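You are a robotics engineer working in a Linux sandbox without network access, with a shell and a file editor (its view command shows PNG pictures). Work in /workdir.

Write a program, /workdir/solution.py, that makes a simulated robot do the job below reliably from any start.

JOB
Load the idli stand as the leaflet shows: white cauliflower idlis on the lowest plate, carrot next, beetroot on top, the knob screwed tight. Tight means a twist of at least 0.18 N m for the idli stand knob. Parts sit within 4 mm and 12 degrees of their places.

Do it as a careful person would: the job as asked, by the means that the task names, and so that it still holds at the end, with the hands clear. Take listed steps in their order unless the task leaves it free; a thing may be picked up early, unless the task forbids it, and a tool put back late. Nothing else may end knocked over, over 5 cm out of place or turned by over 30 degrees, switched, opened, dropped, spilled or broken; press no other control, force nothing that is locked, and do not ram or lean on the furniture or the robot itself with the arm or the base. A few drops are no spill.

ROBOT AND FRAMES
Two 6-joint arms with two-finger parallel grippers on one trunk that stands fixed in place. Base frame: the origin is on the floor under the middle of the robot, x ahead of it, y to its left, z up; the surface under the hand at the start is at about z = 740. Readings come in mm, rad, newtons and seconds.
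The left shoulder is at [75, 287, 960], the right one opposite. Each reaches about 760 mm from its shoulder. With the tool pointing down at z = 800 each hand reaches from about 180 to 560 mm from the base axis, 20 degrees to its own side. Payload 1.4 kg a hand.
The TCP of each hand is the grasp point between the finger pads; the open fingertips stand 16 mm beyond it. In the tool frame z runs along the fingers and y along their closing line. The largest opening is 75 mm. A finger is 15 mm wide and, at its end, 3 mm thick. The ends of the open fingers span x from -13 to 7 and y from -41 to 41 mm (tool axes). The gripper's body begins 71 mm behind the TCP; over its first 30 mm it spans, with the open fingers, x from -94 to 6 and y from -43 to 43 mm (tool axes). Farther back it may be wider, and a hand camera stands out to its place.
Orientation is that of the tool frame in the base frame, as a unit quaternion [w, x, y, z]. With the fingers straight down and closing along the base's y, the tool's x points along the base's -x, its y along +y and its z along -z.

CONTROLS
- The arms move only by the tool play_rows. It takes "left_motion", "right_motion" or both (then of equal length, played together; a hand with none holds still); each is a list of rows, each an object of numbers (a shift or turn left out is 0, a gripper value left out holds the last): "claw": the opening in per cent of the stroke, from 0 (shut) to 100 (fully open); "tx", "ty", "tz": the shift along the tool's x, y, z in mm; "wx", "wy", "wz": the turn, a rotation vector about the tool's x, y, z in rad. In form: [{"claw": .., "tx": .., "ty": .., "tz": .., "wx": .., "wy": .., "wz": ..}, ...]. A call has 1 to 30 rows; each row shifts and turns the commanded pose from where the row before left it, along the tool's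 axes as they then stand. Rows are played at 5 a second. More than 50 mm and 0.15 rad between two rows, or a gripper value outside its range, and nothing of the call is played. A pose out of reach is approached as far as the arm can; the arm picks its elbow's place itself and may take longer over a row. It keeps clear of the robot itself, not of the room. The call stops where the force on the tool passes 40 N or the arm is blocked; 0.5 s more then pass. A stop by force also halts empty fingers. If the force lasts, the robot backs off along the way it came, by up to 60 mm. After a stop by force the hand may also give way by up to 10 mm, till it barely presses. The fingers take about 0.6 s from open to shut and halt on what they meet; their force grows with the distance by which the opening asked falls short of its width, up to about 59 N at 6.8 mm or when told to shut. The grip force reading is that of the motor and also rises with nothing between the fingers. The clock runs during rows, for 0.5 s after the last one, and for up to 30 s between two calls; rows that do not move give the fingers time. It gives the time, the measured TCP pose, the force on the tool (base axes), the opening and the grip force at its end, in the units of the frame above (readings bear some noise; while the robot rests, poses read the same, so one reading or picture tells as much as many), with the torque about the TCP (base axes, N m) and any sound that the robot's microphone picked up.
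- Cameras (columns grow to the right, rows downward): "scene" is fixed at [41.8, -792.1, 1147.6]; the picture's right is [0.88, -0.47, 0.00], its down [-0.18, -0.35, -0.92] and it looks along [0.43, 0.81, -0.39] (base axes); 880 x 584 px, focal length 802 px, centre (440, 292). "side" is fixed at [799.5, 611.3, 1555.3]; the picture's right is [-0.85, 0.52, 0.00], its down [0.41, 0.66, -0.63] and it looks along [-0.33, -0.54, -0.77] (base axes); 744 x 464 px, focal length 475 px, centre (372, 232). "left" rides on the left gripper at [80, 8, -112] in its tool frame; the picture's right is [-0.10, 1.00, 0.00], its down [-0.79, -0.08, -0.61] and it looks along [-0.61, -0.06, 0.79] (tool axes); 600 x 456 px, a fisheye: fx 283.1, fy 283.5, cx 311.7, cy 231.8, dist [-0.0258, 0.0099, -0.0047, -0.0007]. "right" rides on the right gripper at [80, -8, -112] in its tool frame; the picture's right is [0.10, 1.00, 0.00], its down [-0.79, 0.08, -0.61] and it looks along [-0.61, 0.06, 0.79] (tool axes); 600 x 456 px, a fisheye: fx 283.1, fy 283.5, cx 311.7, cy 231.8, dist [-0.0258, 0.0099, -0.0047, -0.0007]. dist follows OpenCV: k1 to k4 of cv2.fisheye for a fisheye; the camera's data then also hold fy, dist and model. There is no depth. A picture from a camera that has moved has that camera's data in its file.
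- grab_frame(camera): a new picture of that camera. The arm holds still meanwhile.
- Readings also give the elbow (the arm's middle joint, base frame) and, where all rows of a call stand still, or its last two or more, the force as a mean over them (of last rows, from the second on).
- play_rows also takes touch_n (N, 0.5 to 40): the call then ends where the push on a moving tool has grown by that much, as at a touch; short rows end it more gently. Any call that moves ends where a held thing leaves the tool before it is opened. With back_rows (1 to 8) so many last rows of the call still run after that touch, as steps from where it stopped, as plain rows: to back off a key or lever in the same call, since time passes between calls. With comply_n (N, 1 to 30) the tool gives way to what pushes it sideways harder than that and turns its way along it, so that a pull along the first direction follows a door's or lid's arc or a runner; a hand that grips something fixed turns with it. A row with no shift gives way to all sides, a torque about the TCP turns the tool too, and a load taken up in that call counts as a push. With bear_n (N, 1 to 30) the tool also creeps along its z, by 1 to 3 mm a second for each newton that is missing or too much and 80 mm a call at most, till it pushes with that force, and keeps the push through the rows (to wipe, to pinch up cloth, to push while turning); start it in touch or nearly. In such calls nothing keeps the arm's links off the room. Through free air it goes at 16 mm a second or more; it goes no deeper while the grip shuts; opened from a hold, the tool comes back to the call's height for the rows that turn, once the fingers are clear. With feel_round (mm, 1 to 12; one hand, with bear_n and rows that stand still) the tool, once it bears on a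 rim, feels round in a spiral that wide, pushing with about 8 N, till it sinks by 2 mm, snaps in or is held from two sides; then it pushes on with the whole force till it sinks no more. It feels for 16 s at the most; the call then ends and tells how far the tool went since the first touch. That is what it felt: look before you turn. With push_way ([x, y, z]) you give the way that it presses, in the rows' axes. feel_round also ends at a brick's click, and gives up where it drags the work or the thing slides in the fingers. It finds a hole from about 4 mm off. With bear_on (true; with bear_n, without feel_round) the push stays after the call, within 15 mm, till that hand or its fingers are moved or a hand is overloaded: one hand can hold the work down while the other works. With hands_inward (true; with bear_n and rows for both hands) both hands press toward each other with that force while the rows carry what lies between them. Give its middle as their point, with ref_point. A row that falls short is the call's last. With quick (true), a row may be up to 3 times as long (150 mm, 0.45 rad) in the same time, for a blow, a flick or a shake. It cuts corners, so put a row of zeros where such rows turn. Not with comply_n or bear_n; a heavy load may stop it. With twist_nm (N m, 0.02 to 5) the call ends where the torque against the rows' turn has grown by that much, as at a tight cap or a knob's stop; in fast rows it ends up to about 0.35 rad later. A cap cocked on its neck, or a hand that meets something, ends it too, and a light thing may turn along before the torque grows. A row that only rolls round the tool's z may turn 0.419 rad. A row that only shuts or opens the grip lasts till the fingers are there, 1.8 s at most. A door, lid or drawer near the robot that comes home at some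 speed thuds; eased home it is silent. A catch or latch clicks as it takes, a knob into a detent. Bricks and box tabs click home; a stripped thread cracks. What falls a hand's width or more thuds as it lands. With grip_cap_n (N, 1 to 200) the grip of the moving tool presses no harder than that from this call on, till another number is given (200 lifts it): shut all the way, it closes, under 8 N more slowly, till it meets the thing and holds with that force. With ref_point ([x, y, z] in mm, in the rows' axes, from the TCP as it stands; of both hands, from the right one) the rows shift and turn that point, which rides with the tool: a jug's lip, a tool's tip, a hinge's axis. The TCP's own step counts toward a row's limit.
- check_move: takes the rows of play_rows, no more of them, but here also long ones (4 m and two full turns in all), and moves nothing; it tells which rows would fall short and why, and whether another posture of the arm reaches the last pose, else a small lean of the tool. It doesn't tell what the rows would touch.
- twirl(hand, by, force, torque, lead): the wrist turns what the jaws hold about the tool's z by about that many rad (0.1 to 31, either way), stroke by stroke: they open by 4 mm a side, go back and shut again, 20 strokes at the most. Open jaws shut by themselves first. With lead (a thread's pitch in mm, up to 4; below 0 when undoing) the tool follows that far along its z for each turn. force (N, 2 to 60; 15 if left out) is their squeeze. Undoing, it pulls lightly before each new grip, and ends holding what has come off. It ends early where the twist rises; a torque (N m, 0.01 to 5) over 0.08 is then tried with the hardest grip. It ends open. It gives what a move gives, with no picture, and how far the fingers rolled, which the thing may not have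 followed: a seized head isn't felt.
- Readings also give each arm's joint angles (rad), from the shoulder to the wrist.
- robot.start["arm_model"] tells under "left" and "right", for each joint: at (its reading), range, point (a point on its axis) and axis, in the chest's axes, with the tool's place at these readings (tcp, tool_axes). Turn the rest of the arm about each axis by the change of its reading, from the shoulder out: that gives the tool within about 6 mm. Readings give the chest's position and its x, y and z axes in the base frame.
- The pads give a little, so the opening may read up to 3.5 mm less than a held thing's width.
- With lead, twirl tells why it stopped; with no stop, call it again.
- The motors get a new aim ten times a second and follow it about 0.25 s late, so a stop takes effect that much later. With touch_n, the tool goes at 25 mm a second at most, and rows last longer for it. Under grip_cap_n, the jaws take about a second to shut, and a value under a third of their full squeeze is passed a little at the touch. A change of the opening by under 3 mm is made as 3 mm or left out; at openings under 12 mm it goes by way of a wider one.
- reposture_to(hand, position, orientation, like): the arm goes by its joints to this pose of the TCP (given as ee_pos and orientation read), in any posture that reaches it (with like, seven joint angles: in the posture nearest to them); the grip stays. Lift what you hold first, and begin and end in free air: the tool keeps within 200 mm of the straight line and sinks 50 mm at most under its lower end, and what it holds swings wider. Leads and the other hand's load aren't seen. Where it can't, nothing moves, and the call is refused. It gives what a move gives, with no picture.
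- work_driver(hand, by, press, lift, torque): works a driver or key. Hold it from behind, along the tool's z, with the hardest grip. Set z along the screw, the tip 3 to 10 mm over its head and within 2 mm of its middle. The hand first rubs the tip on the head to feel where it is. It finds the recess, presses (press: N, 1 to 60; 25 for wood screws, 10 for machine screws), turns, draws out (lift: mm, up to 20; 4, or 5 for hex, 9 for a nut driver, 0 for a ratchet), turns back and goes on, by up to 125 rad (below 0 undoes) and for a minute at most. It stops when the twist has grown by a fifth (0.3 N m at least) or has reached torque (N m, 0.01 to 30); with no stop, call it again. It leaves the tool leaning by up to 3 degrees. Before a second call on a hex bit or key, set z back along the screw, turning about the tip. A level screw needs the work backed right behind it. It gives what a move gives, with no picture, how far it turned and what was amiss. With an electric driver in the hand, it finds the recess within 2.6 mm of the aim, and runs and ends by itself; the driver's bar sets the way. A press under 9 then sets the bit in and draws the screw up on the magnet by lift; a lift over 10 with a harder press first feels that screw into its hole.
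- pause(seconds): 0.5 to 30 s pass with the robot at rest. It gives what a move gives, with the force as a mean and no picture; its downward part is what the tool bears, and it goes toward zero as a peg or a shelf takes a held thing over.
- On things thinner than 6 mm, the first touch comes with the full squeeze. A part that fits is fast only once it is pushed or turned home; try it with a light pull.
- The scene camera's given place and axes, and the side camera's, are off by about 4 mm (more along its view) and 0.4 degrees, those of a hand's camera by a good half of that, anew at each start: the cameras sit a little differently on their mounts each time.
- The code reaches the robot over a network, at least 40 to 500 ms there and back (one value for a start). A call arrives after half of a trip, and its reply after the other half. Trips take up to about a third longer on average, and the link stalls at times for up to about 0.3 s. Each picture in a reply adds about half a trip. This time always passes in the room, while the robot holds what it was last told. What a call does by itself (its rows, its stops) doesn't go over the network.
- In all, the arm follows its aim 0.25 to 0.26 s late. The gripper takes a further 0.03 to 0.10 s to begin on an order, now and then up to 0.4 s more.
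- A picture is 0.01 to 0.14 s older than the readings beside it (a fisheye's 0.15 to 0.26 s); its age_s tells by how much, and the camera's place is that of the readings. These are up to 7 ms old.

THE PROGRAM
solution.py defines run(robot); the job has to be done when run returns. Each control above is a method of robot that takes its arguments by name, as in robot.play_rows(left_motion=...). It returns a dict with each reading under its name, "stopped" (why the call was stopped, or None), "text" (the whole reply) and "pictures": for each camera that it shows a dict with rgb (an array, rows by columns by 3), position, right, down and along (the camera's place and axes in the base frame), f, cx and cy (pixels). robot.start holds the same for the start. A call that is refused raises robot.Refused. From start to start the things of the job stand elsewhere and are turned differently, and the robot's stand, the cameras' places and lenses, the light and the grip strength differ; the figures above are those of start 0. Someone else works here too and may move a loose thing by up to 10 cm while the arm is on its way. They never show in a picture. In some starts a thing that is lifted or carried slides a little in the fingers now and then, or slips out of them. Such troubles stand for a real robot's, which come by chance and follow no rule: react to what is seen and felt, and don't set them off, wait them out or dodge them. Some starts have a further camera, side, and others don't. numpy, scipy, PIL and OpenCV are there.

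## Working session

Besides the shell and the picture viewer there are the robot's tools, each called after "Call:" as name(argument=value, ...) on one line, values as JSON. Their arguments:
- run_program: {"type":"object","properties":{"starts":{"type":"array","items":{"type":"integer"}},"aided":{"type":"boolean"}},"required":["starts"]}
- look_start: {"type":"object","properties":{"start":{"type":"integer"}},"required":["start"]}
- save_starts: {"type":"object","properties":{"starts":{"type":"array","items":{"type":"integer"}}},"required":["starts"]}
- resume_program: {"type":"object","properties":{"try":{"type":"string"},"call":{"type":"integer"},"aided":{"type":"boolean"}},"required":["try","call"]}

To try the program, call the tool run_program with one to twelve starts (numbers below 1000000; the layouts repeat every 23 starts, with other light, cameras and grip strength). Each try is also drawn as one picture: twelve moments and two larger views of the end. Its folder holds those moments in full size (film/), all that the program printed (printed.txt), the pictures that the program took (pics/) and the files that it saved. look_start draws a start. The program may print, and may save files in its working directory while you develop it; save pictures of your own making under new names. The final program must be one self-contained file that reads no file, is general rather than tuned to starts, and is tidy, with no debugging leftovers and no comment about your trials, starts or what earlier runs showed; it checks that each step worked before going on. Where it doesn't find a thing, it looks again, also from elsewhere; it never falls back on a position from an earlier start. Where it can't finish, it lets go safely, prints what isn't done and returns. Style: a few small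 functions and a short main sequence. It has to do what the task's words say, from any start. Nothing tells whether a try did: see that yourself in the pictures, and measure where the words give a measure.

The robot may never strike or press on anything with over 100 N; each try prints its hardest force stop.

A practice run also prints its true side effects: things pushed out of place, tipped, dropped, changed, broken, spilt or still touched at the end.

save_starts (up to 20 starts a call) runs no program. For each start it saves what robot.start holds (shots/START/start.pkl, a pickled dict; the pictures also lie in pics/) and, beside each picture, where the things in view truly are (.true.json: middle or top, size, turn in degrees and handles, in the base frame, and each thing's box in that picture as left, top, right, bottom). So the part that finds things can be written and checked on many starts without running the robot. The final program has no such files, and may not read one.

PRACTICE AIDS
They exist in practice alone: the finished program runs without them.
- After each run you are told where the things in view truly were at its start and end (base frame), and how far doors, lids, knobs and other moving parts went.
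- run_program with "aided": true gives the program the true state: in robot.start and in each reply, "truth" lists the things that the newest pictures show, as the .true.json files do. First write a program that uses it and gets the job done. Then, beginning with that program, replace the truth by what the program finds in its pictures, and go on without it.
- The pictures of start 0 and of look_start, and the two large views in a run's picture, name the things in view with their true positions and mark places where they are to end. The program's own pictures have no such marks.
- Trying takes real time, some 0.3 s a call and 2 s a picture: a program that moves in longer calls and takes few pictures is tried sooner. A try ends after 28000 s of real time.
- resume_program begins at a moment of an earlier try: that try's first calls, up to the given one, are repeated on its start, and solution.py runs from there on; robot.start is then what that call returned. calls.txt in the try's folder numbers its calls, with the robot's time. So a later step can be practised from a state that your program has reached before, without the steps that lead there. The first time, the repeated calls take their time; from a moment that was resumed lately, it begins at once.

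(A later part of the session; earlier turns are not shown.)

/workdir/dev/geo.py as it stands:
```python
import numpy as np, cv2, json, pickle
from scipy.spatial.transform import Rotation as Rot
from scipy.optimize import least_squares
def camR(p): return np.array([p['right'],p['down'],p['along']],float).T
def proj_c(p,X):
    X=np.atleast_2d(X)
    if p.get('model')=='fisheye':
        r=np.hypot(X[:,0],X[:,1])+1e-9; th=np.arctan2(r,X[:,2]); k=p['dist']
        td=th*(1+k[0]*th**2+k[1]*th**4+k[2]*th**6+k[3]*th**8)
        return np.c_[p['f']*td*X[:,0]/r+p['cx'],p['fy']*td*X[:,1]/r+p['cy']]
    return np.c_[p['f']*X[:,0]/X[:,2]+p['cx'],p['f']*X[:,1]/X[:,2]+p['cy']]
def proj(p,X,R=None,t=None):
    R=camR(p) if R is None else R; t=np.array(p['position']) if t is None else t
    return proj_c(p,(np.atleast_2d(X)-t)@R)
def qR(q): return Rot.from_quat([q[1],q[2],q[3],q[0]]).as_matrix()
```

View /workdir/tmp/a.png

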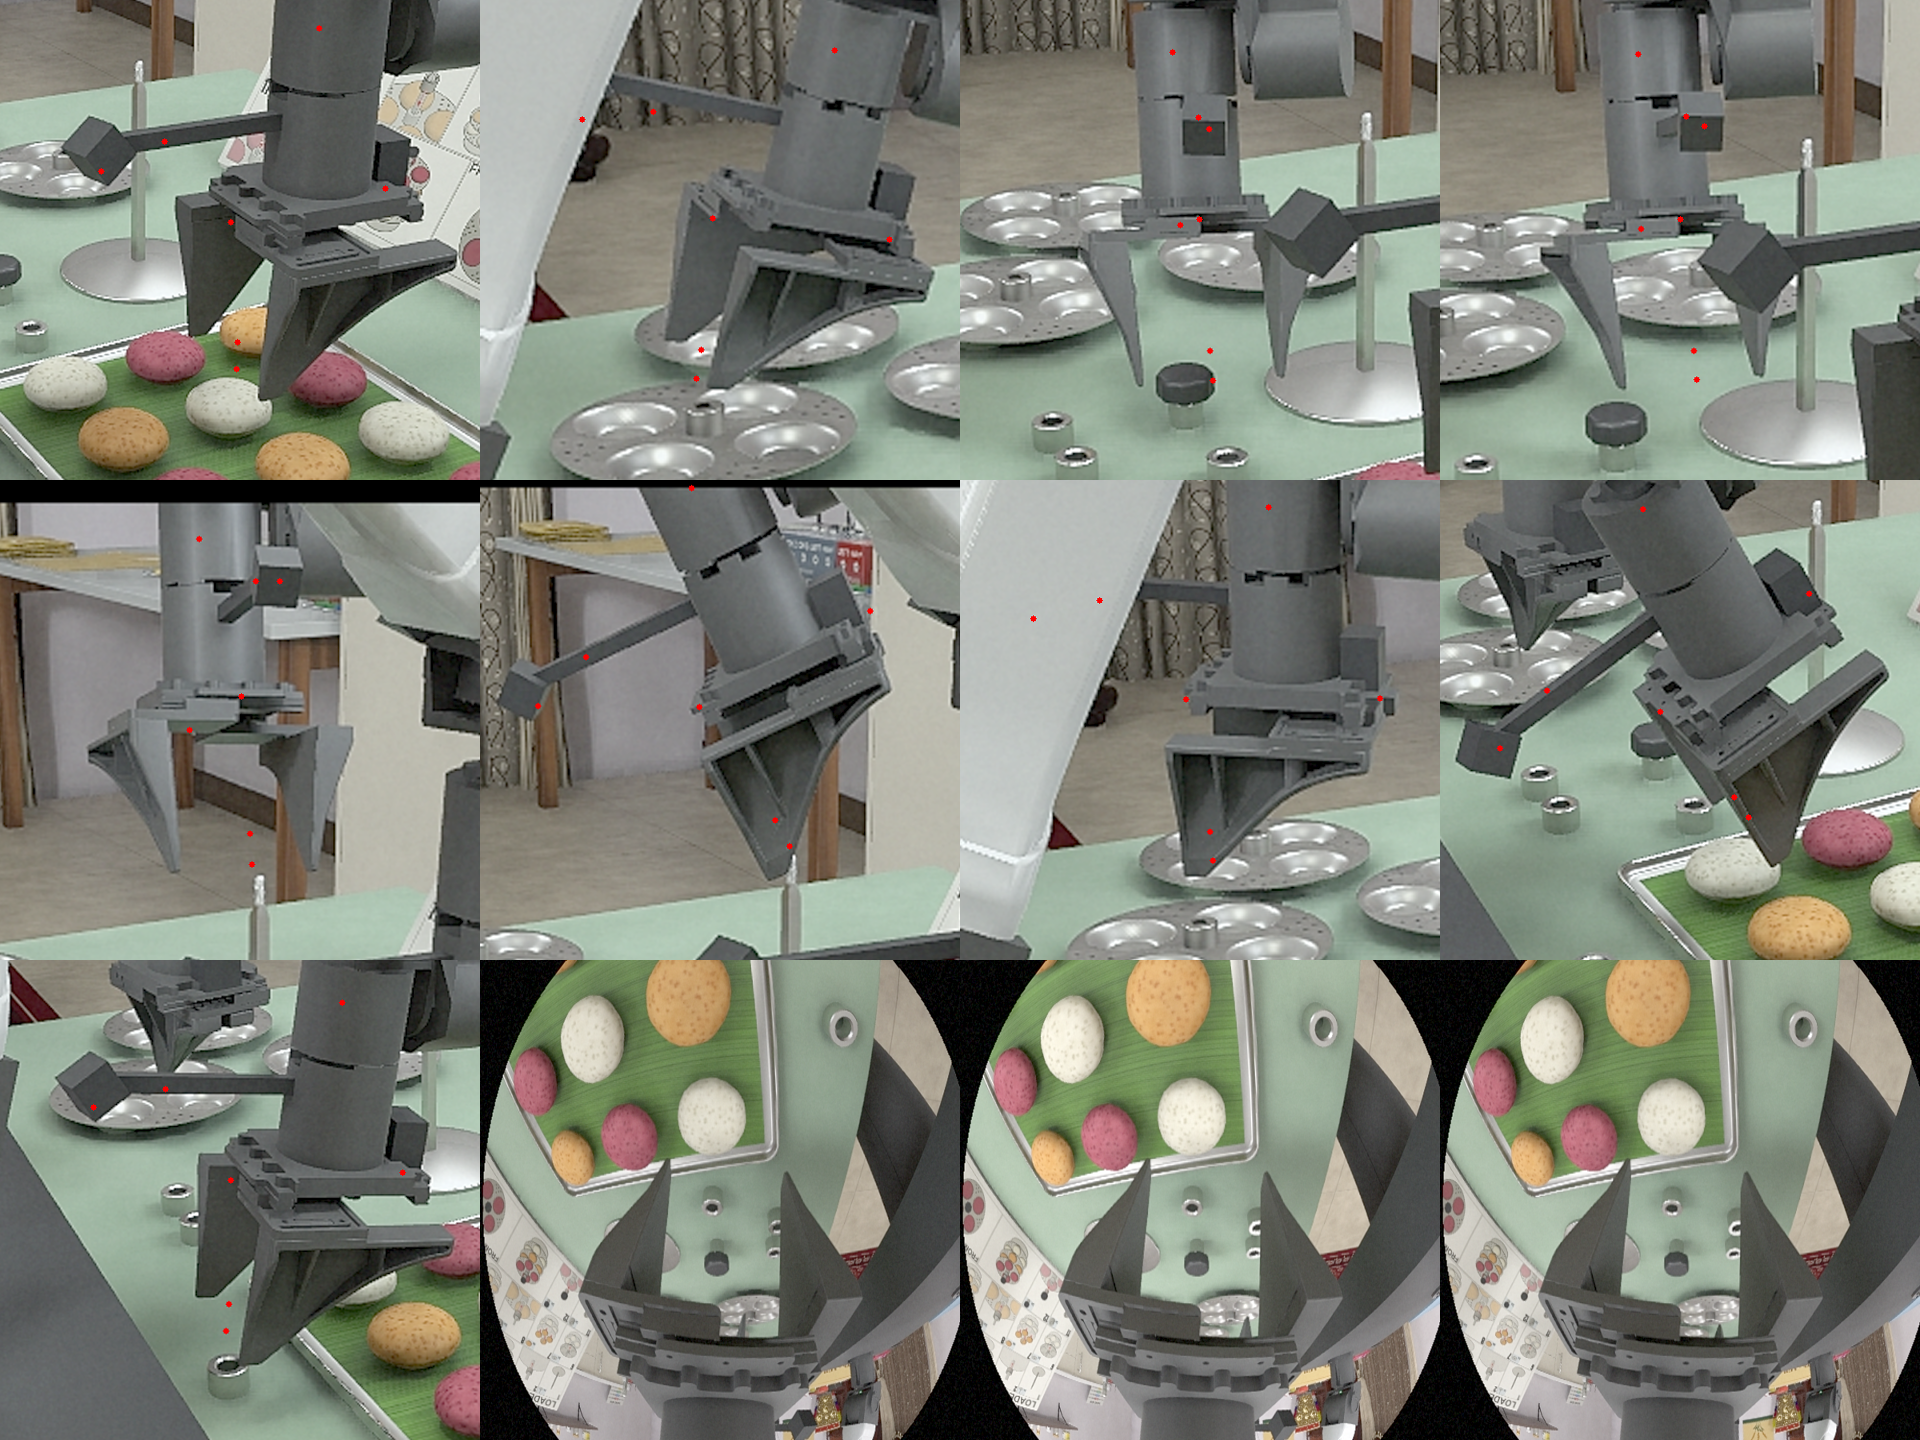

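```bash
cd /workdir; python3 - <<'E'
import pickle,numpy as np
s=pickle.load(open('shots/0/start.pkl','rb'))
print({k:v for k,v in s.items() if k not in('pictures','text','arm_model')})
print({k:v for k,v in s['pictures']['left'].items() if k!='rgb'})
print({k:v for k,v in s['pictures']['right'].items() if k!='rgb'})
import sys; sys.path.insert(0,'dev')
from geo import *
for n in (0,1,2,5,7):
  s=pickle.load(open(f'shots/{n}/start.pkl','rb'))
  for a in('left','right'):
    p=s['pictures'][a]; R=qR(s[a+'_orientation']); print(n,a,(R.T@(np.array(p['position'])-s[a+'_ee_pos'])).round(2),(R.T@camR(p)).round(4).ravel(),p['f'],p['cx'],p['cy'],p['rgb'].shape)
E
head -20 runs/006_start0/calls.txt
```

```text
{'stopped': None, 't': 0.0, 'left_ee_pos': [257.4, 88.6, 1002.9], 'left_orientation': [0.002, 0.002, 1.0, -0.009], 'left_wrist_force': [-0.1, 0.3, 0.1], 'left_wrist_torque': [-0.03, 0.03, 0.0], 'left_finger_gap': 74.9, 'left_gripper_force': 0.0, 'left_joint angles': [0.714, 0.176, 0.0, 1.543, 1.408, 1.559, 0.709], 'left_elbow': [110.0, 257.1, 1220.0], 'right_ee_pos': [309.1, -124.0, 963.4], 'right_orientation': [0.002, -0.004, 1.0, 0.008], 'right_wrist_force': [-0.2, -0.5, 0.1], 'right_wrist_torque': [0.01, 0.0, 0.02], 'right_finger_gap': 74.9, 'right_gripper_force': 0.1, 'right_joint angles': [0.536, 0.258, 0.0, 1.599, 1.274, 1.559, 0.529], 'right_elbow': [135.0, -255.2, 1215.0], 'chest position': [-0.0, 0.2, 960.0], 'chest axes': [[1.0, 0.0, 0.0], [0.0, 1.0, 0.0], [0.0, 0.0, 1.0]]}
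{'position': array([ 176.5,   98.3, 1114.3]), 'right': array([ 0.1034,  0.9945, -0.0182]), 'down': array([ 0.7833, -0.0701,  0.6176]), 'along': array([ 0.6129, -0.0781, -0.7862]), 'f': 283.1, 'cx': 311.7, 'cy': 231.8, 'fy': 283.5, 'dist': array([-0.0258,  0.0099, -0.0047, -0.0007]), 'model': 'fisheye', 'age_s': 0.159}
{'position': array([ 228.4, -134.3, 1074.1]), 'right': array([-0.1041,  0.9944,  0.0149]), 'down': array([0.7829, 0.0727, 0.6178]), 'along': array([ 0.6134,  0.0759, -0.7862]), 'f': 283.1, 'cx': 311.7, 'cy': 231.8, 'fy': 283.5, 'dist': array([-0.0258,  0.0099, -0.0047, -0.0007]), 'model': 'fisheye', 'age_s': 0.195}
0 left [  80.49    7.37 -111.88] [-9.940e-02 -7.861e-01 -6.100e-01  9.951e-01 -7.800e-02 -6.150e-02
  7.000e-04 -6.131e-01  7.899e-01] 283.1 311.7 231.8 (456, 600, 3)
0 right [  80.33   -7.88 -111.17] [ 9.610e-02 -7.860e-01 -6.108e-01  9.953e-01  7.630e-02  5.840e-02
  6.000e-04 -6.135e-01  7.897e-01] 283.1 311.7 231.8 (456, 600, 3)
1 left [  80.11    6.82 -111.9 ] [-9.770e-02 -7.871e-01 -6.091e-01  9.952e-01 -7.750e-02 -5.970e-02
 -2.000e-04 -6.121e-01  7.908e-01] 283.1 311.7 231.8 (456, 600, 3)
1 right [  80.22   -7.76 -111.34] [ 0.0971 -0.7872 -0.609   0.9952  0.0778  0.0583  0.0016 -0.6118  0.791 ] 283.1 311.7 231.8 (456, 600, 3)
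2 left [  80.13    6.92 -111.93] [-9.570e-02 -7.869e-01 -6.096e-01  9.954e-01 -7.590e-02 -5.850e-02
 -2.000e-04 -6.123e-01  7.906e-01] 283.1 311.7 231.8 (456, 600, 3)
2 right [  80.3    -7.98 -111.49] [ 0.0974 -0.7881 -0.6078  0.9952  0.0765  0.0603 -0.001  -0.6109  0.7917] 283.1 311.7 231.8 (456, 600, 3)
5 left [  80.14    7.08 -111.67] [-9.660e-02 -7.874e-01 -6.087e-01  9.953e-01 -7.670e-02 -5.870e-02
 -5.000e-04 -6.116e-01  7.911e-01] 283.1 311.7 231.8 (456, 600, 3)
5 right [  80.54   -7.68 -111.42] [ 0.0986 -0.7876 -0.6083  0.9952  0.0767  0.0617 -0.0021 -0.6113  0.7913] 283.1 311.7 231.8 (456, 600, 3)
7 left [  80.21    7.21 -111.77] [-9.730e-02 -7.872e-01 -6.090e-01  9.953e-01 -7.660e-02 -6.000e-02
  6.000e-04 -6.120e-01  7.909e-01] 283.1 311.7 231.8 (456, 600, 3)
7 right [  80.61   -8.27 -111.06] [ 9.940e-02 -7.865e-01 -6.096e-01  9.951e-01  7.820e-02  6.110e-02
 -5.000e-04 -6.125e-01  7.904e-01] 283.1 311.7 231.8 (456, 600, 3)
1 1.6 s reposture_to
2 3.0 s reposture_to
3 4.2 s play_rows
4 5.1 s reposture_to
5 6.7 s play_rows
6 8.7 s play_rows
7 10.1 s play_rows
8 10.1 s grab_frame
9 10.2 s grab_frame
10 11.3 s play_rows
11 11.3 s grab_frame
12 12.4 s play_rows
13 12.4 s grab_frame
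14 13.5 s play_rows
15 13.6 s grab_frame
16 14.8 s play_rows
17 16.4 s play_rows
18 19.6 s play_rows
19 20.9 s play_rows
20 21.0 s grab_frame
```

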